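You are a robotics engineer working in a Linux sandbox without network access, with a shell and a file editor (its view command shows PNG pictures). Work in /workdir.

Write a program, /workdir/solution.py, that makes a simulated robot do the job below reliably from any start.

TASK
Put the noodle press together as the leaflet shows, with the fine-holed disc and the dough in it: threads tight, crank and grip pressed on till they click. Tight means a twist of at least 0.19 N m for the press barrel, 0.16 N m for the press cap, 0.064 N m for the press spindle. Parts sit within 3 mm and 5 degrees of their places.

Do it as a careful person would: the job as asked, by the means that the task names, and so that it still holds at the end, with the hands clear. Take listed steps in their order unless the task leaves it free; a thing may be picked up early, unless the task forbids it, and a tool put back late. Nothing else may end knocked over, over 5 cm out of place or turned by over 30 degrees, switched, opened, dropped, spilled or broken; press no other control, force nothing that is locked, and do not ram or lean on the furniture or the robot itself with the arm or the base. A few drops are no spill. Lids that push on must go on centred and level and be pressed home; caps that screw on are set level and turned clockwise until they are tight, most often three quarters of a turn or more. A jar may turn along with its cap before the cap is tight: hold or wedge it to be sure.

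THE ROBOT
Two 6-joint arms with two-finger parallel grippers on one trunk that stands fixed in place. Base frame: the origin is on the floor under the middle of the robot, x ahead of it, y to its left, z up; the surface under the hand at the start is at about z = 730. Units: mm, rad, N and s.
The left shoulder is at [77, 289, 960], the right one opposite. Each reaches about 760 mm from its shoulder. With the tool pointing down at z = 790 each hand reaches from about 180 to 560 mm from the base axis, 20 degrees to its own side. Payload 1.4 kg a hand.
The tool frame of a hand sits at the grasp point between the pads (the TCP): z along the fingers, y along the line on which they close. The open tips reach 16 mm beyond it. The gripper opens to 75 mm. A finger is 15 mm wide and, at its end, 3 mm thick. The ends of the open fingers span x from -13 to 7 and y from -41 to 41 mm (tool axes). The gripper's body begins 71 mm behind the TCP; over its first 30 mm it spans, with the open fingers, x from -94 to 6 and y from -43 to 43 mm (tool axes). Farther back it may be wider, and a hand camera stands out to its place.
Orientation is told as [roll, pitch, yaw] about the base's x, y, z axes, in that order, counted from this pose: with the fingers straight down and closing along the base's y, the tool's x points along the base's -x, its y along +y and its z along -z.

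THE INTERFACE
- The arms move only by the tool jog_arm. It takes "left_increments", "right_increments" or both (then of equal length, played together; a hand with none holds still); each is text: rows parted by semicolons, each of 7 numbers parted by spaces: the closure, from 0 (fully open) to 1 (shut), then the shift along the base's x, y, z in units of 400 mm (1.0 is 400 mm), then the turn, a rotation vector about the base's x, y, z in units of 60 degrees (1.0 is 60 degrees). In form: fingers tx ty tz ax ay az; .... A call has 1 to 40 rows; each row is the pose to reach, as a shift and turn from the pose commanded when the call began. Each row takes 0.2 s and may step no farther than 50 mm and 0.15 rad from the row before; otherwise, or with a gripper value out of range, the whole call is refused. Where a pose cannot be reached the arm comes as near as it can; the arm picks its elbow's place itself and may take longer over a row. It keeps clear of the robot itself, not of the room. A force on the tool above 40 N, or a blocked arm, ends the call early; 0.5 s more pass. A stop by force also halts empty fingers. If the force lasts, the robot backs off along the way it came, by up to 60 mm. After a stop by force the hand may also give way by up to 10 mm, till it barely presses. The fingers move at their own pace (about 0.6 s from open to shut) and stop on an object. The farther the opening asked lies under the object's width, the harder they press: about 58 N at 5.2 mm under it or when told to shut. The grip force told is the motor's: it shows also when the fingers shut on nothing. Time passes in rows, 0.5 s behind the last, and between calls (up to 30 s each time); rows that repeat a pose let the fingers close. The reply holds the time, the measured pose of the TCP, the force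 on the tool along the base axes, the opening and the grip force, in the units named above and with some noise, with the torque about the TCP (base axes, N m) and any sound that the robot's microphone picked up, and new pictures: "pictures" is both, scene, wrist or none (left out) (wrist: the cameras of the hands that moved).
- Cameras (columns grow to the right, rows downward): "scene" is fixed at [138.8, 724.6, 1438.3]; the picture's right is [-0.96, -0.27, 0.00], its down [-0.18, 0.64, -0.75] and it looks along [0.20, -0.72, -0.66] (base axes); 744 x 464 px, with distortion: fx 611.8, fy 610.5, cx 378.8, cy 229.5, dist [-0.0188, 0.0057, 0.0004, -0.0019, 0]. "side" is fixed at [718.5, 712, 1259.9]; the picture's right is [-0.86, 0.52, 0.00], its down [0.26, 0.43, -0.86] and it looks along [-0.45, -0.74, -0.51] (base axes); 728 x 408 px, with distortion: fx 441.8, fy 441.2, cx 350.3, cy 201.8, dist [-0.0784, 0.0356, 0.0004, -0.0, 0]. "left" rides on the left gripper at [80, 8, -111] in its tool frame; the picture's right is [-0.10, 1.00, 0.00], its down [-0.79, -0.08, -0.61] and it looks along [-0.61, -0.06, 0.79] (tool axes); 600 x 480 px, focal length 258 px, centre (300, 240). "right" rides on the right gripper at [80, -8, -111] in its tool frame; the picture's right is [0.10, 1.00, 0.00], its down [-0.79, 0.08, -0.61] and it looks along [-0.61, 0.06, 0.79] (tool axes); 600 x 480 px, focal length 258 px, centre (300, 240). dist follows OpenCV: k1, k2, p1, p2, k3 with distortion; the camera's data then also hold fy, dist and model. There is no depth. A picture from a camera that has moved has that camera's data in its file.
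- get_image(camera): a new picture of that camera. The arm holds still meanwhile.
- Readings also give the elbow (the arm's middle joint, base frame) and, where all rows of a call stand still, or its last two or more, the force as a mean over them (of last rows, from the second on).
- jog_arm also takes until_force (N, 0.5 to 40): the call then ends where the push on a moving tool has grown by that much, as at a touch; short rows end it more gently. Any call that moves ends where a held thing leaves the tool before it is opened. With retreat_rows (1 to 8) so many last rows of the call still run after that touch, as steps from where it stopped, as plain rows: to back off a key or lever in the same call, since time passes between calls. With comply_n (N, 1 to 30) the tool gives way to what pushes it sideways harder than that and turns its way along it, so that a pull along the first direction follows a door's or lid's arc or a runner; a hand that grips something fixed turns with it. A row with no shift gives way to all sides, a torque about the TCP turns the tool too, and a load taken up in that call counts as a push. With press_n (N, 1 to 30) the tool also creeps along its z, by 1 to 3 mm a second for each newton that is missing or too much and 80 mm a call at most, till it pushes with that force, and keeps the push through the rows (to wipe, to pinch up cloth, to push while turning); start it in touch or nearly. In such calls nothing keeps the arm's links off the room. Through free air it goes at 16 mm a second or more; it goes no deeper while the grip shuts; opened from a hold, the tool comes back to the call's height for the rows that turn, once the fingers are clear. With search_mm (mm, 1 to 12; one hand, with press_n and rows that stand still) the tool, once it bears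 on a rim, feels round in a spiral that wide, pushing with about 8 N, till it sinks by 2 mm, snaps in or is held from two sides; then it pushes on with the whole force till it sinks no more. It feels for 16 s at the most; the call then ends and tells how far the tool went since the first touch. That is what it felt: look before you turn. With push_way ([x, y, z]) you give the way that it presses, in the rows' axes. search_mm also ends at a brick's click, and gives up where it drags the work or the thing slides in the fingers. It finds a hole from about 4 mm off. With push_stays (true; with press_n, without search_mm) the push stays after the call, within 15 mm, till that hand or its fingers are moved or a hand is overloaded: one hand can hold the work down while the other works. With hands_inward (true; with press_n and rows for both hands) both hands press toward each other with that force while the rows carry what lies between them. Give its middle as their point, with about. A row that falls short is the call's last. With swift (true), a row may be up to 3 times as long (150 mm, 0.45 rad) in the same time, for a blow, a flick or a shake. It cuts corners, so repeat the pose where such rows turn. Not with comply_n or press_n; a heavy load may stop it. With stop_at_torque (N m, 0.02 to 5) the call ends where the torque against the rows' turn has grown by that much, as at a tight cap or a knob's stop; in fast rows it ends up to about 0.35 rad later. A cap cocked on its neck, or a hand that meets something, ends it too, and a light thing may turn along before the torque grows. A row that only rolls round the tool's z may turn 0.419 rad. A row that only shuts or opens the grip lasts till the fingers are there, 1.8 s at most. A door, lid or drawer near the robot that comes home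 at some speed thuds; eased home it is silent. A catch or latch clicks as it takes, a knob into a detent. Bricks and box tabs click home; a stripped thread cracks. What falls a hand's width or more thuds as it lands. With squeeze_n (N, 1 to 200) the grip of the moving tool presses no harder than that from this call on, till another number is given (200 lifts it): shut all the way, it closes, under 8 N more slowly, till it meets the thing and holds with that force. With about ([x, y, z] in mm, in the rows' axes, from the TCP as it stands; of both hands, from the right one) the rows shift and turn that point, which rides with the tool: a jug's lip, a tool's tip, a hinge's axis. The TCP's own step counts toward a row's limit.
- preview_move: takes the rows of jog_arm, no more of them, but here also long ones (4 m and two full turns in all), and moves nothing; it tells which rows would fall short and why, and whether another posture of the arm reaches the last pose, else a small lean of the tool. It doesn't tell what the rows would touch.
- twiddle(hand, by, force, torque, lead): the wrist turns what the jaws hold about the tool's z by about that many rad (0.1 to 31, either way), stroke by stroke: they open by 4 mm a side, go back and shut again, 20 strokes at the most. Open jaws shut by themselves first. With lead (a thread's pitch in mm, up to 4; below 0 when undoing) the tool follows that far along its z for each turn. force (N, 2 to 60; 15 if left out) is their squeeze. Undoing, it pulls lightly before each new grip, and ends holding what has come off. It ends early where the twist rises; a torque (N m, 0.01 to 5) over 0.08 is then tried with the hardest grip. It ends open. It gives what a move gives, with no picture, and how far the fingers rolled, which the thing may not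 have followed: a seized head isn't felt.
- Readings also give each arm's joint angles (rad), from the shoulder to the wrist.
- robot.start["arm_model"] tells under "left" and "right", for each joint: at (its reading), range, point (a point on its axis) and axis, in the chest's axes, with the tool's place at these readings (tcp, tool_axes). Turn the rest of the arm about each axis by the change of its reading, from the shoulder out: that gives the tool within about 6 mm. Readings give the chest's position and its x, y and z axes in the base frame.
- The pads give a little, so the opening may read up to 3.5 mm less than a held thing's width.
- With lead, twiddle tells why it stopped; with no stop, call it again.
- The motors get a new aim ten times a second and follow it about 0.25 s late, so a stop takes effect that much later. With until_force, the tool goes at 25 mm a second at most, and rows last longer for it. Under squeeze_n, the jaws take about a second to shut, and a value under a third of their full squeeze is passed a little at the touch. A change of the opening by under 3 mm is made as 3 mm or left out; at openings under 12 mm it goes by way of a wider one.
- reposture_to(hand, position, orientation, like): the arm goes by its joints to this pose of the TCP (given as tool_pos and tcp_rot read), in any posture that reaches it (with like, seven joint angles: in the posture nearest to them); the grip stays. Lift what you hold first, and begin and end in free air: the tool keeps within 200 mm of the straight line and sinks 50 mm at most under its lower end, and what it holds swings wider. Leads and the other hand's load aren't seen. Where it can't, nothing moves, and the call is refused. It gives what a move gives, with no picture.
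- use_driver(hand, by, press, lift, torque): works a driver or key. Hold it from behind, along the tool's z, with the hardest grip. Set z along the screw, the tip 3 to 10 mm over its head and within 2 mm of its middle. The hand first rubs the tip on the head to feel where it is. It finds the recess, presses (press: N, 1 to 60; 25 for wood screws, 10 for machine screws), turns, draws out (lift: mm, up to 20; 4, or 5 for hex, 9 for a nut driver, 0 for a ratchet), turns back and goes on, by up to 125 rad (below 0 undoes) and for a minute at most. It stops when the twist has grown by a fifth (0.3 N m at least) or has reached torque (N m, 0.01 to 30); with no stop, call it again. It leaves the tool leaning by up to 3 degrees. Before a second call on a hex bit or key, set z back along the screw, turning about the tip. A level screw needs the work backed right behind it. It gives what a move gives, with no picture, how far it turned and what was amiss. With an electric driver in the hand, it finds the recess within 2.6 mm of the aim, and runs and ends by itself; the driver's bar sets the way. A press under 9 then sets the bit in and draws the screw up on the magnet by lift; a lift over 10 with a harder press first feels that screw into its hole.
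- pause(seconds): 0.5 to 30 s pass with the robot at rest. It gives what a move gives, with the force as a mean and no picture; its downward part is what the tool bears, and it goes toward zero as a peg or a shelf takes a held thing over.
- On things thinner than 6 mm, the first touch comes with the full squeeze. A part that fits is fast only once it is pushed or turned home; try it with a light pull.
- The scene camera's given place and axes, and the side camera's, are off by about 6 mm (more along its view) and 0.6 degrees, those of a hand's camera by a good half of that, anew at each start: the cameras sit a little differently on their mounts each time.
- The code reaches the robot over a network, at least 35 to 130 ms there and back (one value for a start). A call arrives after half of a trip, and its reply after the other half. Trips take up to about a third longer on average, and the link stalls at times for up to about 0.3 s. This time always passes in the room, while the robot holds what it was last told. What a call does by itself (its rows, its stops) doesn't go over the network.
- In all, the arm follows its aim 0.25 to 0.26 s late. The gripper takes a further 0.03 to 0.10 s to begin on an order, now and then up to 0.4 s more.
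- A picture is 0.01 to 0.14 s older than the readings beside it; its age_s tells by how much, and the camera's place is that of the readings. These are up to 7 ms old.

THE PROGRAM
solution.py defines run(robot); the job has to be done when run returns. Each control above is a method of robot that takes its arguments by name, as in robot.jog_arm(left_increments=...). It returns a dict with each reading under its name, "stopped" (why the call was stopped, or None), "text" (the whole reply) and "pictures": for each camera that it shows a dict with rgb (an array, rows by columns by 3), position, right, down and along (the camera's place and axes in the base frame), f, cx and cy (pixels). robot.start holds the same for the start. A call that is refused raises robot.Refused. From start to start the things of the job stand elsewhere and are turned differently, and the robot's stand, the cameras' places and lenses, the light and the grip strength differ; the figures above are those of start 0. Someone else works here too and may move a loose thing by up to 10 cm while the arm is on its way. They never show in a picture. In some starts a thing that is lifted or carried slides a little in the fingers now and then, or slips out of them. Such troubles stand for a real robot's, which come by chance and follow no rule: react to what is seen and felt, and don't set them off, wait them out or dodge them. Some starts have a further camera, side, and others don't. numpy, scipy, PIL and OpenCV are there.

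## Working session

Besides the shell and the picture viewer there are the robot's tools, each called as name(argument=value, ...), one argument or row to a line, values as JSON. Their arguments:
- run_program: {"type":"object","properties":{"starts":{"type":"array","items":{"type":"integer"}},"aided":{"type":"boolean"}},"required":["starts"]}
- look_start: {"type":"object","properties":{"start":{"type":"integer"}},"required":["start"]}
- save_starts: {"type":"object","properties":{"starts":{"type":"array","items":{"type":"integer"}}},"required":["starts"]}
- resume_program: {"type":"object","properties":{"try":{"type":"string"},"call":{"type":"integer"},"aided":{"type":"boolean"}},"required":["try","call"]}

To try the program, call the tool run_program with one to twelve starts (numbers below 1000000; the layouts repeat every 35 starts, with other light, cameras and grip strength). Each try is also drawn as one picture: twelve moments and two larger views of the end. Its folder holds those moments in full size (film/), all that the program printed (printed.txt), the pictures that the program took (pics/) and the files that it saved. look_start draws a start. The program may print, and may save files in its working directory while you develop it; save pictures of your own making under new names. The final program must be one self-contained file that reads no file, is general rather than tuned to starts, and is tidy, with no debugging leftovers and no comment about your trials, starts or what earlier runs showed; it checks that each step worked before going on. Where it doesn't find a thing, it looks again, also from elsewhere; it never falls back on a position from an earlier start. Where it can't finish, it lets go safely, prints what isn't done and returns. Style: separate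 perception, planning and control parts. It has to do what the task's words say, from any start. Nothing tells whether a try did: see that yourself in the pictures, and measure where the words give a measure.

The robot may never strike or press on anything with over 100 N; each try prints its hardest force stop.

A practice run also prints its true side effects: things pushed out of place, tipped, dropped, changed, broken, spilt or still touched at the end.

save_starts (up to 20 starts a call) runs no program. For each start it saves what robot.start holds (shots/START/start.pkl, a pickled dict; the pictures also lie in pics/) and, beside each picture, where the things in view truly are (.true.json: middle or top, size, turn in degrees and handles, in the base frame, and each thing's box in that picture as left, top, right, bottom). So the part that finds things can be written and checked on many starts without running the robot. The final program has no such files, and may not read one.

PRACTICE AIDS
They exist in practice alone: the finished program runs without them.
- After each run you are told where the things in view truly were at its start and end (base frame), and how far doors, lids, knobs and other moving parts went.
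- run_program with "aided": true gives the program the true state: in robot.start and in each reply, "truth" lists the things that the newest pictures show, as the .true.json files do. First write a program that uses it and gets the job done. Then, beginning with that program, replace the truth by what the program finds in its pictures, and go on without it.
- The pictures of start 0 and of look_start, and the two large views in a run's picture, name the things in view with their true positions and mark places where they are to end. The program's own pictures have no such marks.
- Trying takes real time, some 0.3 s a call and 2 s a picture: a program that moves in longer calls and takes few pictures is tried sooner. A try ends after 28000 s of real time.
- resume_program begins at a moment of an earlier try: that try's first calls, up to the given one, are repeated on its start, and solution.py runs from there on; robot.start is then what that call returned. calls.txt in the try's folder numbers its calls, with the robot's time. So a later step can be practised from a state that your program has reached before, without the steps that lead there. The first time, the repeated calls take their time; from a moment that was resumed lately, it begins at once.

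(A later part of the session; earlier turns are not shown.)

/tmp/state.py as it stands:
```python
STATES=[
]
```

```bash
cd /workdir && cat src/60_mover.py src/62_scout.py
```

```text
# =============================================================================
# Control: moving through the room, taking parts up and setting them down
# =============================================================================

class Trouble(Exception):
    """Something did not go as planned."""


class NoWay(Trouble):
    """No hand can take a part where it should go."""


class Moved(Trouble):
    """A thing was found a little way off its place, so that the hand needs a new plan."""


@dataclass
class Cargo(Thing):
    """A part in a hand (its pose is in the tool's frame), the grasp by which it was taken, and how it lay."""

    name: str
    grasp: np.ndarray
    origin: Thing


class Mover:
    """Moves the hands through the room, and parts with them."""

    def __init__(self, robot, calibration, room, planner):
        self.room, self.planner = room, planner
        self.hands = {side: Hand(robot, side, calibration) for side in SIDES}

    def check(self, hand):
        """Raises Trouble if the hand's last move did not come to its end."""
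        stopped = hand.reply["stopped"] or ("out of reach" if hand.fell_short else "")
        if hand.cargo and ("left the tool" in stopped or hand.pinch < 0.9 or hand.opening < hand.hold.width - PARTS[hand.cargo.name].give - 6):
            stopped = "the %s slipped out" % hand.cargo.name
            self.room.put(hand.cargo.name, hand.cargo.origin)
            hand.cargo = None
        if stopped:
            raise Trouble("the %s hand was stopped (%s)" % (hand.side, stopped))

    def move(self, hand, tool, speed, **options):
        """Takes the hand straight to a pose nearby."""
        path = hand.line(tool, speed)
        if hand.chain.room(path).min() < 0:
            raise Trouble("the %s hand cannot go straight on" % hand.side)
        hand.follow(path, **options)
        self.check(hand)

    def way_to(self, hand, tool, opening=None):
        """Joint angles on a free way to a pose, or None; an empty hand is to take the opening meanwhile."""
        self.room.postures = {side: each.posture for side, each in self.hands.items()}
        if opening is not None:
            self.room.postures[hand.side].opening = max(opening, hand.opening)
        return self.room.route(hand.side, hand.chain.ik(tool))

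    def travel(self, hand, tool, opening=None, path=None):
        """Takes the hand to a pose on a free way."""
        path = self.way_to(hand, tool, opening) if path is None else path
        if path is None:
            raise Trouble("there is no free way for the %s hand" % hand.side)
        hand.follow(path, None if opening is None else 1 - opening / FULL_OPENING)
        self.check(hand)

    def draw_off(self, hand, tool, speed=8):
        """Takes the hand straight toward a pose, as far as the arm can go."""
        path = hand.line(tool, speed)
        path = path[np.cumprod(hand.chain.room(path) > 0.04) > 0]
        if len(path) and hand.follow(path)["stopped"]:
            self.check(hand)

    def give_way(self, side):
        """Parks a hand if there is a free way, and tells whether it is parked."""
        hand = self.hands[side]
        tool = hand.chain.fk(self.planner.parked[side].q)
        if gap(hand.pose, tool)[0] < 20:
            return True
        path = self.way_to(hand, tool)
        if path is not None:
            self.travel(hand, tool, path=path)
        return path is not None

    def park(self, *sides):
        """Parks hands, in an order in which they get past each other."""
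        for side in [side for side in sides if not self.give_way(side)]:
            if not self.give_way(side):
                raise Trouble("there is no free way back for the %s hand" % side)

    def approach(self, hand, name, part, hold, grasp):
        """Brings the open hand round a part, after a last look at it."""
        thing = self.room.things[name]
        expected, middle = thing.pose, thing.middle
        self.travel(hand, withdrawn(expected @ grasp, self.planner.STAND_OFF), hold.jaws)
        belief = refit(thing, [hand.shot()])
        if belief.match < 0.5:
            raise Trouble("the %s is not where it was" % name)
        thing.pose = belief.pose
        if np.linalg.norm(thing.middle - middle) > 16:
            raise Moved("the %s has moved" % name)
        tool = (unspun(thing.pose, expected) if part.round else thing.pose) @ grasp
        if np.linalg.norm(thing.middle - middle) > 5:
            self.move(hand, withdrawn(tool, self.planner.STAND_OFF), 8)
        self.move(hand, withdrawn(tool, 22), 15)
        hand.hold = hold
        self.move(hand, shifted(tool, -hold.dig * Z), 6, touch=hold.dig > 0)

    def grip(self, hand, name, part, hold, grasp):
        self.approach(hand, name, part, hold, grasp)
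        hand.set_jaws(hold.width - part.give if part.give else 0, part.squeeze, 6)
        if not -4.4 - part.give < hand.opening - hold.width < 2 or hand.pinch < 1.2:
            raise Trouble("the jaws closed to %.0f mm on the %s" % (hand.opening, name))

    def pick(self, name, transfer):
        hand, part = self.hands[transfer.side], PARTS[name]
        self.grip(hand, name, part, transfer.hold, transfer.grasp)
        held, shape = inverse(hand.pose) @ self.room.things[name].pose, SHAPES[name]
        held[1, 3] -= (held @ transfer.grasp)[1, 3]
        if part.give:
            shape = shape.squashed(held[1, :3], (hand.opening + 0.5) / transfer.hold.width)
        hand.cargo = Cargo(shape, held, name, transfer.grasp, self.room.take(name))
        self.move(hand, shifted(hand.pose, part.rise * Z), 8)
        self.look_in_hand(hand)
        return hand

    @staticmethod
    def look_in_hand(hand):
        """Finds how the cargo sits in the fingers."""
        hand.cargo.pose = inverse(hand.pose) @ refit_held(hand.pose, hand.cargo, hand.shot()).pose

    def let_go(self, hand, opening=None):
        """Opens the hand and draws it away."""
        hand.set_jaws(opening or hand.hold.jaws)
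        hand.hold = hand.cargo = None
        self.draw_off(hand, withdrawn(hand.pose, self.planner.STAND_OFF))

    def set_down(self, hand, thing, release):
        """Sets the hand's cargo down to lie as thing; release is the tool's pose there if nothing has slid."""
        cargo = hand.cargo
        self.travel(hand, shifted(release @ inverse(cargo.pose @ cargo.grasp), PARTS[cargo.name].rise * Z))
        self.look_in_hand(hand)
        self.move(hand, shifted(release @ inverse(cargo.pose @ cargo.grasp), -3 * Z), 5, touch=True)
        self.room.put(cargo.name, thing)
        self.let_go(hand)

    def fetch(self, name, ends):
        """Takes a part up so that it can go to one of the end stands, if need be after setting it down anew."""
        for _ in range(6):
            transfers = self.planner.transfers(name, ends) or self.planner.transfers(name, ends, tuple(self.room.things))
            if not transfers:
                raise NoWay("no hand can bring the %s to its place" % name)
            self.park(other_side(transfers[0].side))
            try:
                hand = self.pick(name, transfers[0])
            except Moved:
                continue
            if len(transfers) == 1:
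                return hand, transfers[0]
            self.set_down(hand, Thing(SHAPES[name], transfers[0].goal), transfers[0].release)
        raise Trouble("the %s does not come to lie well" % name)

    def shift(self, name, ends):
        """Moves a part to one of the end stands."""
        hand, transfer = self.fetch(name, ends)
        self.set_down(hand, Thing(hand.cargo.origin.shape, transfer.goal), transfer.release)

    def put_back(self, hand):
        """Lifts the cargo clear of everything and lays it where it was taken from."""
        cargo, things = hand.cargo, self.room.things
        points = place(hand.pose @ cargo.pose, cargo.shape.corners)
        lifts = [lift for lift in (15, 40, 65) if all(self.room.from_thing(thing, points + lift * Z, 0.0) > 8 for thing in things.values())]
        self.draw_off(hand, shifted(hand.pose, min(lifts, default=65) * Z))
        self.set_down(hand, cargo.origin, cargo.origin.pose @ cargo.grasp)

    def free_hands(self):
        """Lets go of what the hands grip, puts back what they carry, and parks them."""
        for hand in sorted(self.hands.values(), key=lambda hand: hand.cargo is not None):
            hand.relax()
            try:
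                if hand.cargo:
                    self.put_back(hand)
                else:
                    if hand.hold:
                        self.let_go(hand)
                    self.give_way(hand.side)
            except Trouble as trouble:
                print("While freeing the hands: %s." % trouble)
            if hand.hold:
                self.let_go(hand)
        self.park(*SIDES)
# =============================================================================
# Control: looking round
# =============================================================================

class Scout:
    """Takes the hand cameras to where they show things, and keeps the room's list of things true."""

    def __init__(self, mover, calibration):
        self.mover, self.calibration, self.room = mover, calibration, mover.room

    def first_survey(self):
        """Takes pictures all over the workplace and calibrates the arms by them."""
        def glide(hand, q):
            hand.follow(self.room.steps(hand.side, [hand.joints, q], 36))
            self.mover.check(hand)

        calibration, hands, parked = self.calibration, self.mover.hands, self.mover.planner.parked
        glide(hands["left"], parked["left"].q)
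        for side in SIDES[::-1]:
            for tool in survey_poses(hands[side].chain, side):
                glide(hands[side], hands[side].chain.ik(tool))
                calibration.add(hands[side].shot())
            glide(hands[side], parked[side].q)
            calibration.measure_fingers(side)
        calibration.guess_board()
        agreeing = calibration.solve((60, 40, 25, 15, 8, 5, 3, 2, 2))
        if min(agreeing.values()) < 100:
            raise Trouble("the board is not to be seen")
        calibration.shift_ranges()
        shots, calibration.shots = calibration.shots, []
        return shots

    def survey(self):
        """Takes pictures all over the workplace, each time from somewhat other places."""
        shots, room = [], self.room
        for side in SIDES:
            hand = self.mover.hands[side]
            for tool in survey_poses(hand.chain, side):
                tools = nudged(tool, room.random.normal(0, [20, 20, 15, 0.06, 0.06, 0.12], (20, 6)))
                q = hand.chain.ik(tools)
                good = (room.clearance(side, Posture(q), others=self.mover.hands[other_side(side)].posture) > 2 * room.WIDE) & (strain(q) < 9)
                if good.any():
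                    self.mover.travel(hand, tools[good.argmax()], FULL_OPENING)
                    shots.append(hand.shot())
            self.mover.park(side)
        return shots

    def take_stock(self, shots, names):
        """Finds the named parts in shots and enters them in the room. Returns the names not found."""
        things = self.room.things
        bare = "barrel" in names
        names = [name for name in names if name not in things or not still_there(things[name], shots)]
        if not names:
            return []
        spares = ["spare disc %d" % k for k in range(3) if "disc" in names]
        wanted = ["press" if name == "ring" and not bare else name for name in names] + ["disc"] * len(spares[1:])
        for name in things.keys() & set(spares + names) - {"ring"}:
            self.room.take(name) if name in names else things.pop(name)
        known = [things[name] for name in things if name not in names]
        sightings = find_parts(self.calibration.board_pose, shots, wanted, known)
        discs = [sighting for sighting in sightings if sighting.name == "disc"]
        holes = [max(hole_count(disc.pose, shot) for shot in nearest_shots(disc, shots, 2)) for disc in discs]
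        found = dict(zip(spares, discs))
        if max(holes, default=0) >= 18:
            found["disc"] = found.pop(spares[np.argmax(holes)])
        for sighting in sightings:
            if sighting.name == "barrel" and knurl_lead(sighting.pose, nearest_shots(sighting, shots, 4)) < 0:
                sighting.pose = end_for_end(sighting)
            if sighting.name == "dough" and sighting.pose[2, 2] < 0:
                sighting.pose = end_for_end(sighting)
            if sighting.name in ("ring", "press"):
                found["ring"] = Thing(things.get("ring", sighting).shape, sighting.pose)
            elif sighting.name != "disc":
                found[sighting.name] = sighting
        for name, thing in found.items():
            self.room.put(name, thing)
        return [name for name in names if name not in found]

    def look_at(self, point, size, sides, dip, across=None):
        """A near picture of what lies within size of a point, by one of these hands; the other one stays where it is."""
        hands = self.mover.hands
        for _, side, tool in viewpoints(self.room, point, size, {side: hands[other_side(side)].posture for side in sides}, dip, across):
            path = self.mover.way_to(hands[side], tool, FULL_OPENING)
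            if path is not None:
                self.mover.travel(hands[side], tool, FULL_OPENING, path)
                return hands[side].shot()
        raise Trouble("no hand can look at %s" % np.rint(point))
```

```bash
cd /workdir && cat src/64_fitter.py src/70_job.py
```

```text
# =============================================================================
# Control: fitting parts to the press
# =============================================================================

class Fitter:
    """Sets parts on the press, screws or presses them home, and checks them."""

    HOVER = 3.0

    def __init__(self, mover, scout, sites):
        self.mover, self.scout, self.sites = mover, scout, sites
        self.room, self.hands = mover.room, mover.hands
        self.places, self.clicked = {}, set()

    @property
    def ring(self):
        return self.room.things["ring"]

    def note(self, name, where):
        """Records where a part is on the press (in the ring's frame), or with None that it is not on it."""
        self.places = {other: at for other, at in {**self.places, name: where}.items() if at is not None}
        self.ring.shape = press_shape(self.places)

    def without(self, name):
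        """The press without one of its parts."""
        return Thing(press_shape({other: where for other, where in self.places.items() if other != name}), self.ring.pose)

    # ---- setting on

    def set_on(self, step):
        """Brings the step's part into the press's mouth, as the other hand's camera looks on from the side."""
        self.ring.pose = at_height(self.ring.pose, BOARD_TOP)
        ends = self.sites.end_stands(step, self.ring.pose, self.places)
        hand, transfer = self.mover.fetch(step.name, ends)
        plan = self.sites.hovering(step, transfer, ends, hand.opening, hand.cargo)
        if plan is None:
            raise Trouble("the %s sits so askew in the fingers that its place is out of reach" % step.name)
        home, side = inverse(self.ring.pose) @ plan[0], other_side(hand.side)
        self.mover.travel(hand, plan[1])
        self.scout.look_at(*step.scene(plan[0]), [side], WATCH_DIP, swing_way(hand.pose))
        watch = Watch(hand.cargo, self.ring, step.mouth)
        for twist in (0, 0, -0.07, 0.07):
            self._align(step, hand, watch, home @ pose(rotation=turn(twist * Z)))
            if self._enter(step, hand, watch, home):
                break
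            self.mover.draw_off(hand, shifted(hand.pose, (step.mouth + 20 - self._height(hand)) * Z))
        else:
            raise Trouble("the %s does not go in" % step.name)
        self.mover.give_way(side)
        self._leave(step, hand, home)
        self.mover.park(hand.side, side)

    def _height(self, hand):
        """How high the cargo's underside is over the ring's."""
        return (inverse(self.ring.pose) @ hand.pose @ hand.cargo.pose)[2, 3]

    def _tool_for(self, hand, home, height):
        """The tool's pose that has the cargo at a height over its home."""
        where = self.ring.pose @ at_height(home, height)
        if PARTS[hand.cargo.name].round:
            where = unspun(where, hand.pose @ hand.cargo.pose)
        return where @ inverse(hand.cargo.pose)

    def _offset(self, step, hand, watch, home, anew=False):
        """The cargo's pose from the press's mouth, as both hands' cameras show it."""
        for wide in (True,) if anew else (False, True):
            if watch.update(hand.shot(), self.hands[other_side(hand.side)].shot(), wide):
                return inverse(self.ring.pose @ at_height(home, step.mouth)) @ hand.pose @ hand.cargo.pose
        raise Trouble("the %s or the press is not to be seen" % step.name)

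    def _align(self, step, hand, watch, home):
        """Brings the cargo, and the fingertips if they are lower, to hover just over the mouth."""
        for attempt in range(8):
            off = self._offset(step, hand, watch, home, attempt == 0)
            tips = place(inverse(hand.cargo.pose), np.vstack(finger_pieces(hand.opening)[:2]))
            hover, aside = self.HOVER - min(tips[:, 2].min(), 0), np.hypot(*off[:2, 3])
            if aside < 0.7 + 0.12 * attempt and abs(off[2, 3] - hover - 0.5) < 2.5:
                return
            hand.settle(self._tool_for(hand, home, step.mouth + hover + 2.5 * (attempt == 0)), hand.cargo.pose[:3, 3])
            self.mover.check(hand)
        if aside > 2.5:
            raise Trouble("the %s cannot be brought over its place" % step.name)

    def _enter(self, step, hand, watch, home):
        """Lets the cargo down a little way, and tells whether it is in the mouth."""
        depth = min(step.mouth - step.entry, 6)
        if depth <= 0:
            return True
        self.mover.move(hand, shifted(hand.pose, (step.mouth - depth - 4 - self._height(hand)) * Z), 3.5, touch=True, rest=2)
        off = self._offset(step, hand, watch, home)
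        return off[2, 3] < -0.45 * depth and np.hypot(*off[:2, 3]) < max(3, -0.7 * off[2, 3])

    def _leave(self, step, hand, home):
        """Does what the hand can do for a part in the mouth, and lets it go."""
        if step.entry < step.mouth - 8 and not step.clicks:
            self.mover.draw_off(hand, self._tool_for(hand, home, step.entry), 5)
        self.note(step.name, at_height(home, step.entry if step.thread else step.seat))
        hand.cargo = None
        if step.clicks:
            self._press_home(step, hand)
        self.mover.let_go(hand, hand.hold.width + PARTS[step.name].leeway)

    def _press_home(self, step, hand):
        """Pushes the gripped part down, harder and harder, till it clicks; off the axis, the handle is held."""
        foot = place(inverse(hand.pose), self._foot(step)[None])
        holder = self._grip_press(HOLDER, HANDLE) if step.name == "grip" else None
        anchor, start = hand.q, place(hand.pose, foot)[0]
        for force in np.arange(6, 31, 3):
            now = place(hand.pose, foot)[0]
            anchor = anchor + 0.6 * (hand.chain.ik(shifted(hand.pose, (start - now) * [1, 1, 0])) - hand.joints)
            sunk = hand.chain.ik(shifted(hand.pose, (start - now)[2] * Z)) - hand.joints
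            done = hand.push(anchor - sunk, -force * Z, now)["stopped"] or step.name in self.clicked
            if hand.heard_click:
                self.clicked.add(step.name)
            if done:
                break
        hand.relax()
        if holder:
            self.mover.let_go(holder)

    # ---- making fast

    def secure(self, step):
        """Makes the step's part fast, and checks that it sits in its place."""
        if step.thread:
            self.screw(step)
        if step.clicks and step.name not in self.clicked:
            self.press_again(step)
        if step.name == "grip":
            self.tighten_up()
        if self.seated(step):
            return
        if step.name == "disc":
            self.sweep_in()
        if not self.seated(step):
            raise Trouble("the %s does not sit in its place" % step.name)

    def press_again(self, step):
        """Takes a new hold of a part that is on the press but has not clicked, and presses it home."""
        self.mover.park(HOLDER)
        hand = self._grip_press(TURNER, PARTS[step.name], self.places[step.name])
        self._press_home(step, hand)
        self.mover.let_go(hand)
        if step.name not in self.clicked:
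            raise Trouble("the %s does not click" % step.name)

    def sweep_in(self):
        """Closes the fingertips just over the ring's rim, from several sides, to sweep in a disc that lies on it."""
        self.ring.pose = at_height(self.ring.pose, BOARD_TOP)
        for side, hold, grasp in self.sites.rim_holds():
            hand = self.hands[side]
            self.mover.park(other_side(side))
            self.mover.approach(hand, "ring", RIM, hold, grasp)
            start = hand.pose
            for rise in np.arange(1.5, 12, 1.5):
                hand.set_jaws(50.5, RIM.squeeze)
                if hand.opening < 57:
                    break
                hand.set_jaws(70)
                self.mover.move(hand, shifted(start, rise * Z), 1.0)
            self.mover.let_go(hand)

    def _grip_press(self, side, part, frame=np.eye(4)):
        """Grips the press where it stands, by one of a part's holds, whose frame is given in the ring's."""
        hand, before = self.hands[side], self.ring.pose
        for _ in range(3):
            self.ring.pose = at_height(self.ring.pose, BOARD_TOP)
            score, hold, grasp = self.sites.press_hold(side, part, frame, self.hands[other_side(side)].posture)
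            if np.isfinite(score):
                with suppress(Moved):
                    self.mover.grip(hand, "ring", part, hold, grasp)
                    self.ring.pose = self.ring.pose if side == TURNER else before
                    return hand
        raise Trouble("the %s hand cannot take hold of the press" % side)

    def tighten_up(self):
        """Twists the crank's hub, and with it all threads, for pressing on the crank may have eased the spindle."""
        self.mover.park(TURNER)
        holder = self._grip_press(HOLDER, HANDLE)
        hand = self._grip_press(TURNER, PARTS["crank"], self.places["crank"])
        start = hand.pose
        tight = self._wring(hand, max(step.thread.proof for step in STEPS if step.thread), 1.6)
        moved = turn((heading(hand.pose[:3, 1]) - heading(start[:3, 1]) + 0.02) * Z)
        for name in ("spindle", "crank", "grip"):
            self.note(name, pose(rotation=moved) @ self.places[name])
        self.mover.let_go(hand)
        self.mover.let_go(holder)
        if not tight:
            raise Trouble("the spindle does not become tight again")

    def screw(self, step):
        """Turns the step's part, stroke by stroke, till it is tight; the other hand holds the handle."""
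        thread, hand = step.thread, self.hands[TURNER]
        self.mover.park(TURNER)
        holder = self._grip_press(HOLDER, HANDLE)
        first, last = self.sites.stroke(thread.hold, self._foot(step), holder.posture)

        def tool(yaw):
            return pose(self._foot(step)) @ thread.hold.grasps(np.array([yaw]))[0]

        def yaw_now():
            return (first + last) / 2 + wrap(heading(-hand.pose[:3, 0]) - (first + last) / 2)

        self.mover.travel(hand, withdrawn(tool(first), thread.clear), FULL_OPENING)
        self._follow_press(hand.shot(), 24)
        self.mover.move(hand, withdrawn(tool(first), thread.clear), 8)
        hand.hold, left = thread.hold, 2 * np.pi * (2 + 1.5 * (step.entry - step.seat) / thread.pitch)
        while left > 0:
            self._follow_press(hand.shot())
            self.mover.move(hand, tool(first), 10)
            if hand.hindered and first - last > 1:
                first -= 0.25
                continue
            hand.set_jaws(0, thread.squeeze, 1)
            if abs(hand.opening + 1 - thread.hold.width) > 3:
                raise Trouble("the jaws closed to %.0f mm on the %s" % (hand.opening, step.name))
            sink = min(thread.pitch * (first - last) / (2 * np.pi), self.places[step.name][2, 3] - step.seat)
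            reply = hand.swing(self._foot(step), last - yaw_now(), sink, touch=True, rest=1, stop_at_torque=1.15 * thread.twist)
            left -= max(first - yaw_now(), 0.7)
            if hand.hindered:
                last = min(last + 0.25, first - 0.8)
            stopped = reply["stopped"] or ""
            if "torque" in stopped:
                if self._wring(hand, thread.proof, min(yaw_now() - last, 0.4)):
                    break
            elif stopped and "left the tool" not in stopped:
                self.mover.check(hand)
            hand.set_jaws(FULL_OPENING if "left the tool" in stopped else thread.hold.jaws)
            self.note(step.name, shifted(self.places[step.name], -sink * (first - yaw_now()) / (first - last) * Z))
            hand.follow(hand.chain.ik(np.array([tool(yaw) for yaw in np.linspace(yaw_now(), first, 16)])), swift=True)
            if hand.reply["stopped"]:
                self.mover.check(hand)
            first = min(first, yaw_now() - 0.2) if hand.hindered else first
        else:
            raise Trouble("the %s does not become tight" % step.name)
        self.note(step.name, at_height(self.places[step.name], step.seat))
        if step.name == "spindle":
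            hand.set_jaws(thread.hold.jaws + 16)
            self._read_square(step, hand, [tool(yaw) for yaw in np.linspace(first, last, 5)[1:-1]])
        self.mover.let_go(hand)
        self.mover.let_go(holder)

    def _foot(self, step):
        """The middle of the underside of the step's part, which is on the press."""
        return (self.ring.pose @ self.places[step.name])[:3, 3]

    def _follow_press(self, shot, reach=10):
        """Finds anew where the press stands, from above."""
        top = self.ring.shape.corners[:, 2].max()
        belief = find_press(Thing(self.ring.shape, at_height(self.ring.pose, BOARD_TOP)), shot, top, reach=reach)
        if belief.match < 0.5:
            raise Trouble("the press is not to be seen")
        self.ring.pose = levelled(belief.pose, top)

    def _read_square(self, step, hand, tools):
        """Notes how the square on the spindle's head stands, as it looks from these poses of the open hand."""
        turns = []
        for tool in tools:
            hand.follow(self.room.steps(hand.side, [hand.joints, hand.chain.ik(tool)]))
            self.mover.check(hand)
            shot = hand.shot()
            self._follow_press(shot)
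            turns.append(np.exp(4j * square_heading(pose(self._foot(step)), shot)[0]))
        turns = np.array(turns)
        agreeing = turns[np.abs(np.angle(turns / turns.sum())) <= max(0.3, np.median(np.abs(np.angle(turns / turns.sum()))))]
        self.note(step.name, upright(step.seat * Z, np.angle(agreeing.sum()) / 4 - heading(self.ring.pose[:3, 0])))

    def _wring(self, hand, proof, angle):
        """Grips hard and turns in short steps, the more firmly the less it yields, by an angle at most.

        Tells whether the twist grew to proof.
        """
        hand.set_jaws(0)
        ahead = 0.055
        while angle > 0 and ahead < 0.2:
            before = hand.pose
            hand.swing(self.ring.pose[:3, 3], -ahead, touch=True, rest=2)
            self.mover.check(hand)
            if hand.torque[2] > proof:
                return True
            gained = gap(before, hand.pose)[1]
            angle, ahead = angle - gained, ahead + 0.015 * (gained < 0.025)
        return False

    # ---- checking

    def seated(self, step):
        """Whether the step's part is seen in its place; for the dough, which is lost in the dark barrel, whether it is gone in."""
        if step.name == "dough":
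            return self.inspect(step, step.entry, 15) is None
        off = self.inspect(step, self.places[step.name][2, 3], 10)
        return off is not None and np.abs(off[:3, 3]).max() < 3.5 and angle_between(off[:3, 2], Z) < np.radians(5)

    def bears(self, step):
        """Whether the step's part is plainly seen on the press, at whatever height."""
        with suppress(Trouble):
            return step.name != "dough" and self.inspect(step, (step.entry + step.seat) / 2, 15) is not None
        return False

    def inspect(self, step, height, reach):
        """Looks from two sides for the step's part within reach of a height. Returns its pose from its home, or None."""
        home, below = at_height(self.places[step.name], step.seat), self.without(step.name)
        top = step.seat + SHAPES[step.name].corners[:, 2].max()
        inside = step.name in ("disc", "dough", "piston")
        size = 0 if inside else min(top / 2, 60)
        point = (self.ring.pose @ at_height(home, top - size))[:3, 3]
        self.mover.park(HOLDER)
        shots = [self.scout.look_at(point, size + 25, [TURNER], 1.25 if inside else 0.8)]
        self.mover.park(TURNER)
        shots.append(self.scout.look_at(point, size + 25, SIDES, 1.0 if inside else 0.45, point - shots[0].camera[:3, 3]))
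        whole = find_press(self.ring, shots[0], top)
        register(shots[1], Thing(whole.shape, whole.pose), 24)
        press = press_belief(Thing(below.shape, whole.pose), top, 2)
        part = Belief(SHAPES[step.name], whole.pose @ at_height(home, height), [1.2, 1.2, 4, 0.04, 0.04, 0.2 if step.name == "crank" else 0.01])
        scan_shape(part, shots, np.outer(np.arange(-reach, reach + 0.1), [0, 0, 1, 0, 0, 0]), [(press.shape, press.pose)])
        fit_shapes([part, press], shots, (5, 3, 2), shakes=[0, 1.5])
        if press.match < 0.5:
            raise Trouble("the press is not where it was")
        self.ring.pose = levelled(press.pose, top)
        if part.match < step.likeness:
            return None
        found = inverse(press.pose) @ part.pose
        self.note(step.name, upright(at_height(home, found[2, 3])[:3, 3], heading(found[:3, 0])))
        return inverse(home) @ found
# =============================================================================
# The job
# =============================================================================

class Job:
    """Goes through the leaflet's steps, and looks round anew whenever one of them goes wrong."""

    ATTEMPTS = 6

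    def __init__(self, robot):
        calibration = Calibration(robot.start)
        self.room = Room(calibration)
        self.grasps = GraspPlanner(self.room)
        self.sites = SitePlanner(self.room, self.grasps)
        self.mover = Mover(robot, calibration, self.room, self.grasps)
        self.scout = Scout(self.mover, calibration)
        self.fitter = Fitter(self.mover, self.scout, self.sites)
        self.steps, self.site = list(STEPS), None

    def run(self):
        try:
            self.find_things(self.steps, shots=self.scout.first_survey())
            self.carry_on()
            print("The noodle press is put together.")
        except Exception as trouble:
            print("Giving up: %s. Not done: %s." % (trouble, ", ".join(step.name for step in self.steps) or "nothing"))
            self.tidy_up()

    def carry_on(self):
        while self.steps:
            self.insist(self.steps[0])
            self.steps.pop(0)
        self.mover.park(*SIDES)

    def tidy_up(self):
        try:
            self.mover.free_hands()
        except Exception as trouble:
            print("While letting go:", trouble)

    def find_things(self, steps, maybe=None, shots=None):
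        """Finds the press and the parts for these steps; the one named maybe need not be found."""
        names = ["ring"] + [step.name for step in steps]
        for _ in range(3):
            missing = [name for name in self.scout.take_stock(shots or self.scout.survey(), names) if name != maybe]
            if not missing:
                return
            shots = None
        raise Trouble("the %s is nowhere to be seen" % " and the ".join(missing))

    def insist(self, step):
        for attempt in range(self.ATTEMPTS):
            try:
                if attempt:
                    self.recover(step)
                return self.do(step)
            except Exception as trouble:
                print("Trouble with the %s: %s." % (step.name, trouble))
        raise Trouble("the %s could not be put on" % step.name)

    def recover(self, step):
        """Frees the hands and looks round. If the step's part lies nowhere else, it is taken to be on the press."""
        fitter, things, name = self.fitter, self.room.things, step.name
        self.mover.free_hands()
        self.site = None
        if name in fitter.places and fitter.bears(step):
            return self.find_things(self.steps[1:])
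        self.find_things(self.steps, name)
        if name in things and np.linalg.norm((things[name].middle - fitter.ring.pose[:3, 3])[:2]) > 20:
            fitter.note(name, None)
        else:
            things.pop(name, None)
            guess = at_height(places_for(step, fitter.places)[0], step.entry if step.thread else step.seat)
            fitter.note(name, fitter.places.get(name, guess))

    def do(self, step):
        if step.name not in self.fitter.places:
            self.prepare(step)
            self.fitter.set_on(step)
        elif step.thread or step.clicks:
            self.clear_round_press()
        self.fitter.secure(step)

    def prepare(self, step):
        """Makes room for the work and, as long as it is bare, brings the ring to where the step can be done."""
        ring = self.fitter.ring
        if "barrel" in self.fitter.places:
            return self.clear_round_press()
        self.site = self.clear_site() if self.site is None else self.site
        where = self.sites.spot_for_disc(self.site) if step.name == "disc" else self.site
        distance, angle = gap(where, ring.pose)
        if distance > 14 or angle > 0.14:
            self.mover.shift("ring", [self.grasps.stand("ring", where)])

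    def clear_site(self):
        """Clears the best site that can be cleared, and returns it."""
        for site, in_the_way in self.sites.sites(STEPS[1:])[:5]:
            with suppress(NoWay):
                for name in self.sites.clearing_order(in_the_way):
                    self.mover.shift(name, self.sites.stands_aside(name, site))
                return site
        raise Trouble("there is no room for the work")

    def clear_round_press(self):
        """Moves the loose parts out of the press's work space, as far as that can be done."""
        site = self.fitter.ring.pose
        for name in self.sites.intruders(site):
            if name in LOOSE:
                with suppress(NoWay):
                    self.mover.shift(name, self.sites.stands_aside(name, site))


def run(robot):
    Job(robot).run()
```

```bash
cd /workdir && cat src/42_grasps.py; cat dev/h.py; cat dev/go.sh; cat dev/sm.sh dev/lg.sh
```

```text
# =============================================================================
# Planning: grasps and transfers
# =============================================================================

@dataclass(eq=False)
class Hold:
    """A way to hold a part: across width at a height on its axis, depth beyond the TCP, leaning by tilt.

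    The hand aims lower by the length dig, so that the fingertips are sure to bear on the board. The jaws come
    wider than the part by gape, and close across its axis unless the hand is turned by roll. A makeshift is only
    good for fetching a part from an awkward place.
    """

    width: float
    height: float
    depth: float
    tilt: float
    merit: float = 0.0
    frame: np.ndarray = field(default_factory=lambda: np.eye(4))
    dig: float = 0.0
    gape: float = 16.0
    roll: float = 0.0
    makeshift: bool = False

    @property
    def jaws(self):
        """The opening to come with."""
        return min(FULL_OPENING, self.width + self.gape)

    def grasps(self, spins):
        """The tool's poses in the part's frame, from these sides."""
        axes = hand_axes(spins, self.tilt) @ turn(self.roll * Z)
        return self.frame @ pose(self.height * Z - self.depth * axes[..., 2], axes)


def holds(width, height, depth, tilts, best=0.0, merit=0.0, frame=np.eye(4)):
    """Holds at several tilts (degrees); the nearer to the best tilt, the better."""
    return [Hold(width, height, depth, np.radians(tilt), merit - abs(tilt - best) / 12, frame) for tilt in tilts]


def low_holds(width, foot, tilts, best=0.0, merit=0.0, dig=0.0):
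    """Holds with the fingertips' lowest corner at the height foot."""
    out = holds(width, foot, 10, tilts, best, merit)
    for hold in out:
        hold.height += 6 * np.cos(hold.tilt) + max(7 * np.sin(hold.tilt), -10 * np.sin(hold.tilt))
        hold.dig = dig
    return out


def makeshifts(width, heights, *kinds):
    """Makeshift holds for a part on its side, the first height being the best; each kind is a depth, a gape and a merit."""
    return [Hold(width, height, depth, np.radians(sign * tilt), merit - abs(height - heights[0]) / 5, gape=gape, makeshift=True)
            for height in heights for depth, gape, merit in kinds for sign in (1, -1) for tilt in range(40, 150, 10)]


def end_holds(length, depth, merit):
    """Makeshift holds for a short part on its side, with a finger at each of its ends."""
    return [Hold(length, length / 2, depth, FLAT, merit, roll=sign * FLAT, makeshift=True) for sign in (1, -1)]


def ordinary(hold):
    return not hold.makeshift


@dataclass
class Part:
    """How a part is handled: its holds, the squeeze, and the sides from which it can be taken.

    leans lists the angles at which it can be set down. A soft part is pressed in by give and no more. It is
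    lifted clear by rise, and in the press the jaws may open by leeway. A reversible part is alike at both ends.
    """

    holds: list
    squeeze: float
    spins: np.ndarray = field(default_factory=lambda: np.radians(np.arange(0, 360, 15)))
    round: bool = True
    leans: tuple = (0.0,)
    give: float = 0.0
    rise: float = 30.0
    leeway: float = 16.0
    reversible: bool = False

    @cached_property
    def grasps(self):
        return np.array([hold.grasps(self.spins) for hold in self.holds])


# A part that is set down askew falls back on its foot.
ASKEW, FLAT = 0.6, np.pi / 2
HANDLE_FRAME = pose([0, 0, 9.5]) @ ALONG_X
STEEP = (-100, -85, -70, -55, -45, -35, -20, 0, 20, 35, 45, 55, 70, 85, 100, 115, 130)
GENTLE = (-30, -15, 0, 10, 20, 30, 40, 48)
PARTS = {
    "ring": Part(low_holds(61, 3, GENTLE, 10), 200, round=False),
    "disc": Part(holds(49, 1.1, 11, (-10, 0, 10, 20, 30, 37), 0) + low_holds(49, 1.3, (0, 7), 0, -20, dig=6), 18, leans=(), leeway=6),
    "barrel": Part(holds(51, 78, 0, STEEP, 30) + holds(50, 95, 3, STEEP[:-3], 20, -1)
                   + makeshifts(51, (50, 22, 85), (5, 16, -16), (9, 11, -26)), 200, leans=(0.0, FLAT)),
    "dough": Part(holds(41, 70, 6, STEEP[2:-3], 10) + holds(41, 45, 2, STEEP + (145,), 40, -15)
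                  + makeshifts(41, (48, 60, 71), (5, 16, -18), (9, 11, -28)), 200, leans=(0.0, FLAT), give=6, reversible=True),
    "piston": Part(low_holds(16, 12.5, GENTLE + (-42, 60, 70, 80)) + low_holds(42.6, 2, GENTLE, merit=-15), 30,
                   leans=(0.0, ASKEW), leeway=9),
    "cap": Part(low_holds(57.5, 2.5, GENTLE + (-42, 60, 70)) + low_holds(23.6, 17, GENTLE, merit=-3), 200, leans=(0.0, ASKEW)),
    "spindle": Part(holds(21.2, 103, 3, GENTLE + (60,)) + holds(21.2, 103, 12, (-105, -90, -75, -60, -45, 45, 60, 75, 90, 105), 0, -5),
                    200, leans=(FLAT,), rise=50),
    "crank": Part(low_holds(19, 3.8, (-40, -30, -20, -10, 0, 10, 20, 30, 40), 5), 200, np.array([0, np.pi]), round=False),
    "grip": Part(holds(21, 19, 10, STEEP, 30) + makeshifts(21, (19, 9, 28), (12, 16, -16), (12, 8, -26)) + end_holds(35, 9, -24),
                 200, leans=(0.0, FLAT)),
}
RIM = Part(low_holds(61, 16, (0, 10, 20, 30)), 12)
HANDLE = Part(holds(19, 110, 11.5, (-58, -52, -46), -30, 0, HANDLE_FRAME) + holds(19, 110, 11.5, (-40,), -40, -8, HANDLE_FRAME),
              200, np.array([np.pi]), round=False)


@dataclass
class Stand:
    """A pose of a part, with each side's scores (holds, spins) for handling it there, and the stand that it falls into."""

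    pose: np.ndarray
    scores: dict
    merit: float = 0.0
    fallen: "Stand" = None

    @property
    def best(self):
        return max(scores.max() for scores in self.scores.values())

    @property
    def settled(self):
        return self.fallen or self


@dataclass
class Transfer:
    """One hand takes a part at grasp (the tool in the part's frame) and lets it go with the tool at release.

    choice is the grasp's place in the part's table of holds and spins.
    """

    side: str
    hold: Hold
    grasp: np.ndarray
    goal: np.ndarray
    release: np.ndarray
    choice: tuple


def withdrawn(tools, distance):
    return tools @ pose([0, 0, -distance])


def strain(q):
    """How unsteady the arm is for being stretched out."""
    return 8 * ramp(q[..., 2], 1.0, 0.7) + 60 * ramp(q[..., 2], 0.7, 0.4)


def upright(spot, yaw=0.0):
    return pose(spot, turn(yaw * Z))


def resting(shape, spot, yaw, lean):
    """A part with its middle over a spot, its top leaning toward the heading yaw."""
    axes = turn(yaw * Z) @ turn(lean * Y)
    return pose(spot - (axes @ shape.middle) * [1, 1, 0] - (shape.corners @ axes[2]).min() * Z, axes)


class GraspPlanner:
    """Chooses hands, holds and spots to set things down by trying them all against the room."""

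    STAND_OFF = 45.0
    TRANSFER_COST = 45.0

    def __init__(self, room):
        self.room = room
        self.parked = {side: Posture(room.chains[side].ik(pose([240, -400, 985] * MIRROR[side], hand_axes(-0.5 * MIRROR[side][1], 0.1))))
                       for side in SIDES}

    def rate(self, side, name, part, thing, rise=30.0, close=(), others=None, usable=ordinary):
        """Scores (holds, spins) for handling a part, placed as thing, that comes or goes rise mm upright.

        The score is -inf where there is no room, and for holds that are not usable.
        """
        room, chain, where = self.room, self.room.chains[side], thing.pose
        scores, tools = np.full(part.grasps.shape[:2], -np.inf), where @ part.grasps
        able = (tools[..., 2, 2] < 0.2) & np.array([[usable(hold)] for hold in part.holds])
        able[able] = chain.room(chain.ik(tools[able])) > room.JOINT_ROOM + 0.04
        sizes = np.array([[(hold.width, hold.jaws)] for hold in part.holds])
        for width, jaws in np.unique(sizes[able.any(1), 0], axis=0):
            def clearance(q):
                return room.clearance(side, Posture(q, jaws), close, (name,), others or self.parked[other_side(side)])

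            these = able & (sizes == (width, jaws)).all(-1)
            at_grasp = clearance(chain.ik(tools[these]))
            these[these] = at_grasp >= room.TIGHT
            poses = tools[these]
            way = [poses, shifted(poses, rise * Z), withdrawn(poses, 20), withdrawn(poses, self.STAND_OFF)]
            q = chain.ik(np.stack(way))
            joint_room = chain.room(q).min(0)
            own = room.from_thing(thing, *room.spheres(side, Posture(q[0], width + 3))[:2])
            clear = np.array([at_grasp[at_grasp >= room.TIGHT], clearance(q[1]) - 3, clearance(q[2]) - 2, clearance(q[3]) - 6])
            score = (0.6 * np.minimum(clear, 20).mean(0) + 15 * np.minimum(joint_room, 0.35)
                     - 1.5 * np.abs(q[0, :, 4] - np.pi / 2) - 0.5 * np.abs(q[0, :, 5]) - strain(q).max(0)
                     - 40 * ~room.overlooks(side, way[3], where[:3, 3]))
            good = (clear.min(0) >= room.TIGHT) & (own > -0.5) & (joint_room > room.JOINT_ROOM + 0.04)
            scores[these] = np.where(good & (np.ptp(q, axis=0).max(-1) < 0.9), score, -np.inf)
        return scores + [[hold.merit] for hold in part.holds]

    def stand(self, name, where, merit=0.0, sides=SIDES, **conditions):
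        part, thing = PARTS[name], Thing(SHAPES[name], where)
        return Stand(where, {side: self.rate(side, name, part, thing, **conditions) if side in sides
                             else np.full(part.grasps.shape[:2], -np.inf) for side in SIDES}, merit)

    def present_stand(self, name, **conditions):
        return self.stand(name, self.room.grounded(self.room.things[name]), rise=PARTS[name].rise, **conditions)

    def spots(self, stride):
        """Points on a grid over the board, and how far each lies from the nearer arm's base."""
        x, y = (np.arange(-half + 38, half - 37, stride) for half in BOARD_HALF)
        spots = place(self.room.calibration.board_pose, np.array([(a, b, 0) for a in x for b in y]))
        spans = np.min([np.linalg.norm((spots - chain.base)[:, :2], axis=1) for chain in self.room.chains.values()], 0)
        return [(spot, span) for spot, span in zip(spots, spans) if spot[0] > 230 and span < 560]

    def relays(self, name, lean, usable=ordinary):
        """Stands on free spots of the board, at which a part leans by an angle."""
        shape, part = SHAPES[name], PARTS[name]
        yaws = np.radians(np.arange(0, 360, 45)) if lean or not part.round else [0.0]
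        poses, spans = zip(*[(resting(shape, spot, yaw, lean), span) for spot, span in self.spots(35) for yaw in yaws])
        footing = np.array([self.room.footing(Thing(shape, where), (name,)) for where in poses])
        merits = np.minimum(footing, 55) / 5 - 11 - 8 * (lean > 0) - 20 * ramp(footing, 28, 12) - 8 * ramp(np.array(spans), 440, 560)
        stands = []
        for k in np.argsort(-merits + self.room.random.uniform(0, 3, len(poses))):
            if footing[k] > 12 and len(stands) < 110 and all(np.hypot(*np.multiply(gap(poses[k], s.pose), (1, 90))) > 65 for s in stands):
                stands.append(self.stand(name, poses[k], merits[k], usable=usable))
                if lean == ASKEW:
                    stands[-1].fallen = self.stand(name, upright(at_height(poses[k], BOARD_TOP)[:3, 3]))
        return stands

    def transfers(self, name, ends, close=()):
        """The best series of transfers that brings a part to one of the end stands; empty if there is none."""
        part, start = PARTS[name], self._start(name, ends, close)
        if not ends or not np.isfinite(start.best):
            return []
        handy = [part.holds[k] for scores in start.scores.values() for k in np.argsort(-scores.max(1))[:4] if np.isfinite(scores[k].max())]
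        stands = [start] + ends
        worth, way = self._best_way(part, stands, len(ends))
        for lean in part.leans:
            if worth > (-60 if lean else -25):
                break
            stands += self.relays(name, lean, lambda hold: ordinary(hold) or hold in handy)
            worth, way = self._best_way(part, stands, len(ends))
        return [self._transfer(part, stands[a].settled, stands[b]) for a, b in zip(way, way[1:])]

    def _start(self, name, ends, close):
        """The stand where a part lies. Of the poses that tell the same of a leaning part, the handiest becomes its pose."""
        part, thing = PARTS[name], self.room.things[name]
        poses = [thing.pose]
        if part.round and abs(thing.pose[2, 2]) < 0.98:
            poses += [end_for_end(thing)] * part.reversible
            poses = [where @ pose(rotation=turn(heading(where[2]) * Z)) for where in poses]
        starts = []
        for thing.pose in poses:
            starts.append(self.present_stand(name, close=close, usable=lambda hold: True))
        best = np.argmax([max(self.links(part, [start] + ends)[0, 1:].max(initial=-np.inf), start.best - 60) for start in starts])
        thing.pose = poses[best]
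        return starts[best]

    @staticmethod
    def links(part, stands):
        """The worth of the best single transfer from each stand to each other one."""
        def choices(stand):
            return np.concatenate([stand.scores[side].max(1) if part.round else stand.scores[side].ravel() for side in SIDES])

        arrivals = np.array([choices(stand) + stand.merit for stand in stands])
        return np.array([(choices(stand.settled) + arrivals).max(1) for stand in stands])

    def _best_way(self, part, stands, end_count):
        """The worth of the best way from the first stand to an end stand (they follow it), and its stands."""
        links = self.links(part, stands) - self.TRANSFER_COST
        links[1:1 + end_count] = -np.inf
        worth, ways = links[0], [[0, k] for k in range(len(stands))]
        for _ in range(2):
            longer = worth[:, None] + links
            ways = [ways[j] + [k] if longer[j, k] > worth[k] else ways[k] for k, j in enumerate(longer.argmax(0))]
            worth = np.maximum(worth, longer.max(0))
        end = 1 + worth[1:1 + end_count].argmax()
        return worth[end], ways[end] if np.isfinite(worth[end]) else []

    @staticmethod
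    def _transfer(part, start, end):
        taken, given = (np.array([stand.scores[side] for side in SIDES]) for stand in (start, end))
        total = taken + (given.max(-1, keepdims=True) if part.round else given)
        side, hold, first = np.unravel_index(total.argmax(), total.shape)
        second = given[side, hold].argmax() if part.round else first
        return Transfer(SIDES[side], part.holds[hold], part.grasps[hold, first], end.settled.pose,
                        end.pose @ part.grasps[hold, second], (hold, first))

    @staticmethod
    def releases(part, transfer, ends):
        """Scores, goals and tool poses of the ways to bring a part to the end stands, once it is held for a transfer."""
        hold, first = transfer.choice
        ways = [(end.merit + end.scores[transfer.side][hold, spin], end.pose, end.pose @ part.grasps[hold, spin])
                for end in ends for spin in (range(len(part.spins)) if part.round else [first])]
        return sorted((way for way in ways if np.isfinite(way[0])), key=lambda way: -way[0])
# harness for the whole job: logging, fit pictures, marks (pickled Job) ; STATE resumes
import io
NAMES={'ring':'press ring','disc':'fine-holed disc','barrel':'press barrel','dough':'dough roll','piston':'press piston','cap':'press cap','spindle':'press spindle','crank':'press crank','grip':'wooden crank grip'}
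rad=np.radians; REC=[None]; FITS=open('fits.pkls','wb'); JOB=[None]; LOG=open('log.txt','w'); T0=time.time()
def log(*a): print(REC[0].n,*a,file=LOG,flush=True)
_print=print
def print(*a,**k):
    _print(*a,**k)
    if 'file' not in k: _print(REC[0].n,'PRINT',*a,file=LOG,flush=True)
def shape_name(sh): return next((k for k,v in SHAPES.items() if v.solids[0].__dict__.get('table',v.solids[0]) is sh.solids[0].__dict__.get('table',sh.solids[0]) or k=='crank' and len(sh.holes)),'x')
def tr(*ns): return '; '.join('%s %s y%s t%s %s'%((n,)+tuple(REC[0].truth[NAMES[n]][k] for k in('centre','yaw','tilt','foot_top_z'))) for n in ns if NAMES[n] in REC[0].truth).replace('.0','')
def extra(r): return [l[:150] for l in r['text'].split('\n') if not any(l.startswith(k) for k in('t:','left_','right_','chest','left joints','right joints','stops so'))]
def st(H): return '%s pos %s F %s T %s w %s gf %s %s'%(H.side,H.pose[:3,3].round(1),H.force,H.torque,H.opening,H.reply[H.side+'_gripper_force'],extra(H.reply))
_fit=fit_shapes; QUIET=[0]
def fit_shapes(bs,shots,reaches=(7,3,2),screens=(),shakes=None):
    pre=[(b.pose,b.spread,b.pivot,b.step) for b in bs]
    cams=_fit(bs,shots,reaches,screens,shakes)
    if QUIET[0]: return cams
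    n=REC[0].n; label='_'.join(shape_name(b.shape) for b in bs)
    cv2.imwrite('v%03d_%s.jpg'%(n,label),np.hstack([overlay(x,bs,c,screens) for x,c in zip(shots,cams)]))
    FITS.write(pickle.dumps(dumps(dict(n=n,label=label,shots=[dict(pack(x),free=np.packbits(x.free),frame=np.packbits(x.frame)) for x in shots],cams=cams,bs=bs,pre=pre,screens=screens,reaches=reaches,shakes=shakes,truth=dict(REC[0].truth)))))
    for b in bs: log('   fit',shape_name(b.shape),b.step[:3].round(1),np.degrees(b.step[3:]).round(1),'m %.2f s %.2f'%(b.match,b.seen))
    return cams
def hook(cls,name,before=None,after=None):
    f=getattr(cls,name)
    def g(s,*a,**k):
        if before: before(s,*a,**k)
        r=f(s,*a,**k)
        if after: after(s,r,*a,**k)
        return r
    setattr(cls,name,g)
def mark(name):
    j=JOB[0]; j.room.calibration.shots=[]; j.room.calibration.finger_pixels={}
    for h in j.mover.hands.values(): h.reply={k:v for k,v in h.reply.items() if k not in('pictures','truth','arm_model')}
    open('state_%s.txt'%name,'w').write(base64.b64encode(dumps((REC[0].n,j))).decode()); log('MARK',name,'t %.0f wall %.0f'%(max(h.reply['t'] for h in j.mover.hands.values()),time.time()-T0))
def _stock(s,r,shots,names):
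    QUIET[0]=0; log('stock missing',r,{n:(t.middle.round().astype(int).tolist(),round(float(t.score),2)) for n,t in s.room.things.items() if hasattr(t,'score')})
def _pre_stock(s,shots,names):
    QUIET[0]=1
    if REC[0].n>60: open('stock%d.pkl'%REC[0].n,'wb').write(dumps(([pack(x) for x in shots],names,s.room.things,s.calibration.board_pose,dict(REC[0].truth))))
hook(Scout,'take_stock',_pre_stock,_stock)
hook(GraspPlanner,'transfers',None,lambda s,T,name,*a:log('plan',name,[(t.side,int(round(np.degrees(t.hold.tilt))),round(t.hold.height),t.hold.depth,t.goal[:3,3].round().astype(int).tolist(),round(t.goal[2,2])) for t in T]))
hook(SitePlanner,'sites',None,lambda s,r,*a:log('site',r[0][0][:2,3].round(),'%.0f'%np.degrees(heading(r[0][0][:3,0])),r[0][1]))
hook(SitePlanner,'stroke',None,lambda s,r,h,c,o:None)
hook(Mover,'pick',None,lambda s,h,name,t:log('picked',st(h),tr(name)))
hook(Mover,'set_down',None,lambda s,r,h,g,*a:log('set down',g.pose[:3,3].round()))
hook(Fitter,'_offset',None,lambda s,o,step,h,*a,**k:log('  off',o[:3,3].round(1),np.degrees(turn_vector(o[:3,:3])).round(1),'F',h.force,tr(step.name,*{'disc':['ring'],'barrel':['ring'],'crank':['spindle'],'spindle':['cap'],'grip':['crank']}.get(step.name,['barrel']))))
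hook(Fitter,'_enter',lambda s,step,*a:mark(step.name+'_over'),lambda s,r,step,h,*a:log('enter',r,st(h)))
hook(Hand,'swing',None,lambda s,r,c,a,*x,**k:log('  swing %.1f'%a,st(s)))
hook(Hand,'push',None,lambda s,r,a,f,p:log('  push %.0f'%-f[2],st(s)))
hook(Fitter,'_follow_press',None,lambda s,r,*a:log('  press',s.ring.pose[:3,3].round(1),'%.1f'%list(s.places.values())[-1][2,3],tr(list(s.places)[-1],'ring')))
hook(Fitter,'tighten_up',lambda s:mark('tighten'))
hook(Fitter,'_read_square',None,lambda s,r,*a:log('square %.1f'%np.degrees(heading((s.ring.pose@s.places['spindle'])[:3,0])),tr('spindle')))
hook(Fitter,'screw',lambda s,step:mark(step.name+'_on'))
hook(Fitter,'inspect',None,lambda s,o,step,*a:log('inspect',step.name,None if o is None else (o[:3,3].round(1),np.degrees(turn_vector(o[:3,:3])).round(1),'yaw %.1f'%np.degrees(heading((s.ring.pose@s.places[step.name])[:3,0]))),tr(step.name,'ring')))
hook(Job,'insist',lambda s,step:mark(step.name))
MOST_TROUBLES=5; TROUBLES=[0]
hook(Fitter,'_leave',lambda s,step,*a:mark(step.name+'_in'))
hook(Fitter,'sweep_in',None,lambda s,r:log('swept',tr('disc','ring')))
class Enough(BaseException): pass
def traced(cls,name):
    f=getattr(cls,name)
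    def g(s,*a,**k):
        try: return f(s,*a,**k)
        except Trouble: raise
        except Exception:
            import traceback; log('CRASH',traceback.format_exc()); raise
    setattr(cls,name,g)
for _n in ('do','recover','find_things'): traced(Job,_n)
def _count(s,step):
    TROUBLES[0]+=1
    if TROUBLES[0]>MOST_TROUBLES: raise Enough
hook(Job,'recover',_count)
def run(robot):
    REC[0]=r=Rec(robot)
    try:
        if robot.start['t']>1:
            r.n,JOB[0]=min((loads(base64.b64decode(x)) for x in STATES),key=lambda x:abs(max(h.reply['t'] for h in x[1].mover.hands.values())-robot.start['t']))
            try: (globals().get('script') or Job.carry_on)(JOB[0])
            except Trouble as e: print('Gave up',e)
        else: JOB[0]=Job(r); JOB[0].run()
    except Enough: log('ENOUGH')
    except Exception:
        import traceback; log(traceback.format_exc()); _print('CRASH',traceback.format_exc().splitlines()[-1])
    finally: r.save(); FITS.close(); log('END wall %.0f'%(time.time()-T0))
#!/bin/bash
# go.sh [RUNDIR:MARK ...] [script.py] : builds solution.py with the harness; a resumed try takes the state nearest in time
cd /workdir; echo "STATES=[" > /tmp/state.py; extra=""
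for a in "$@"; do if [[ $a == *.py ]]; then extra="$extra $a"; else d=$(ls -d runs/${a%%:*}* | head -1); m=${a##*:}
echo "'$(cat $d/state_$m.txt)'," >> /tmp/state.py; echo $d $(grep "MARK $m " $d/log.txt | tail -1); fi; done; echo "]" >> /tmp/state.py
python3 dev/build.py dev/debug.py dev/h.py /tmp/state.py $extra; python3 -m py_compile solution.py
#!/bin/bash
# sm.sh RUN : one line per try: marks reached and troubles
cd /workdir; for d in $(ls -d runs/$1_start* | sort -V); do echo "== $(basename $d): last $(grep MARK $d/log.txt | tail -1 | cut -d' ' -f1,3), $(tail -1 $d/log.txt | cut -c1-30)"; grep "PRINT\|Error" $d/log.txt | sed 's/PRINT //; s/Trouble with the //; s/(stopped in row [0-9]* ([a-z]* hand): /(/' | cut -c1-${W:-130}; done
#!/bin/bash
# lg.sh RUN from to [all] : log lines between call numbers
d=/workdir/runs/$1; [ -d $d ] || d=$(ls -d /workdir/runs/$1* | head -1)
awk -v a=${2:-0} -v b=${3:-99999} '($1+0>=a && $1+0<=b) || $1!~/^[0-9]+$/' $d/log.txt | grep -v "push -0" | { if [ -z "$4" ]; then grep -v "   fit "; else cat; fi; } | sed -E 's/  +/ /g; s/\[ /[/g; s/, /,/g; s/the commanded pose is now the measured one//; s/ \[\]//' | cut -c1-${W:-190}
```

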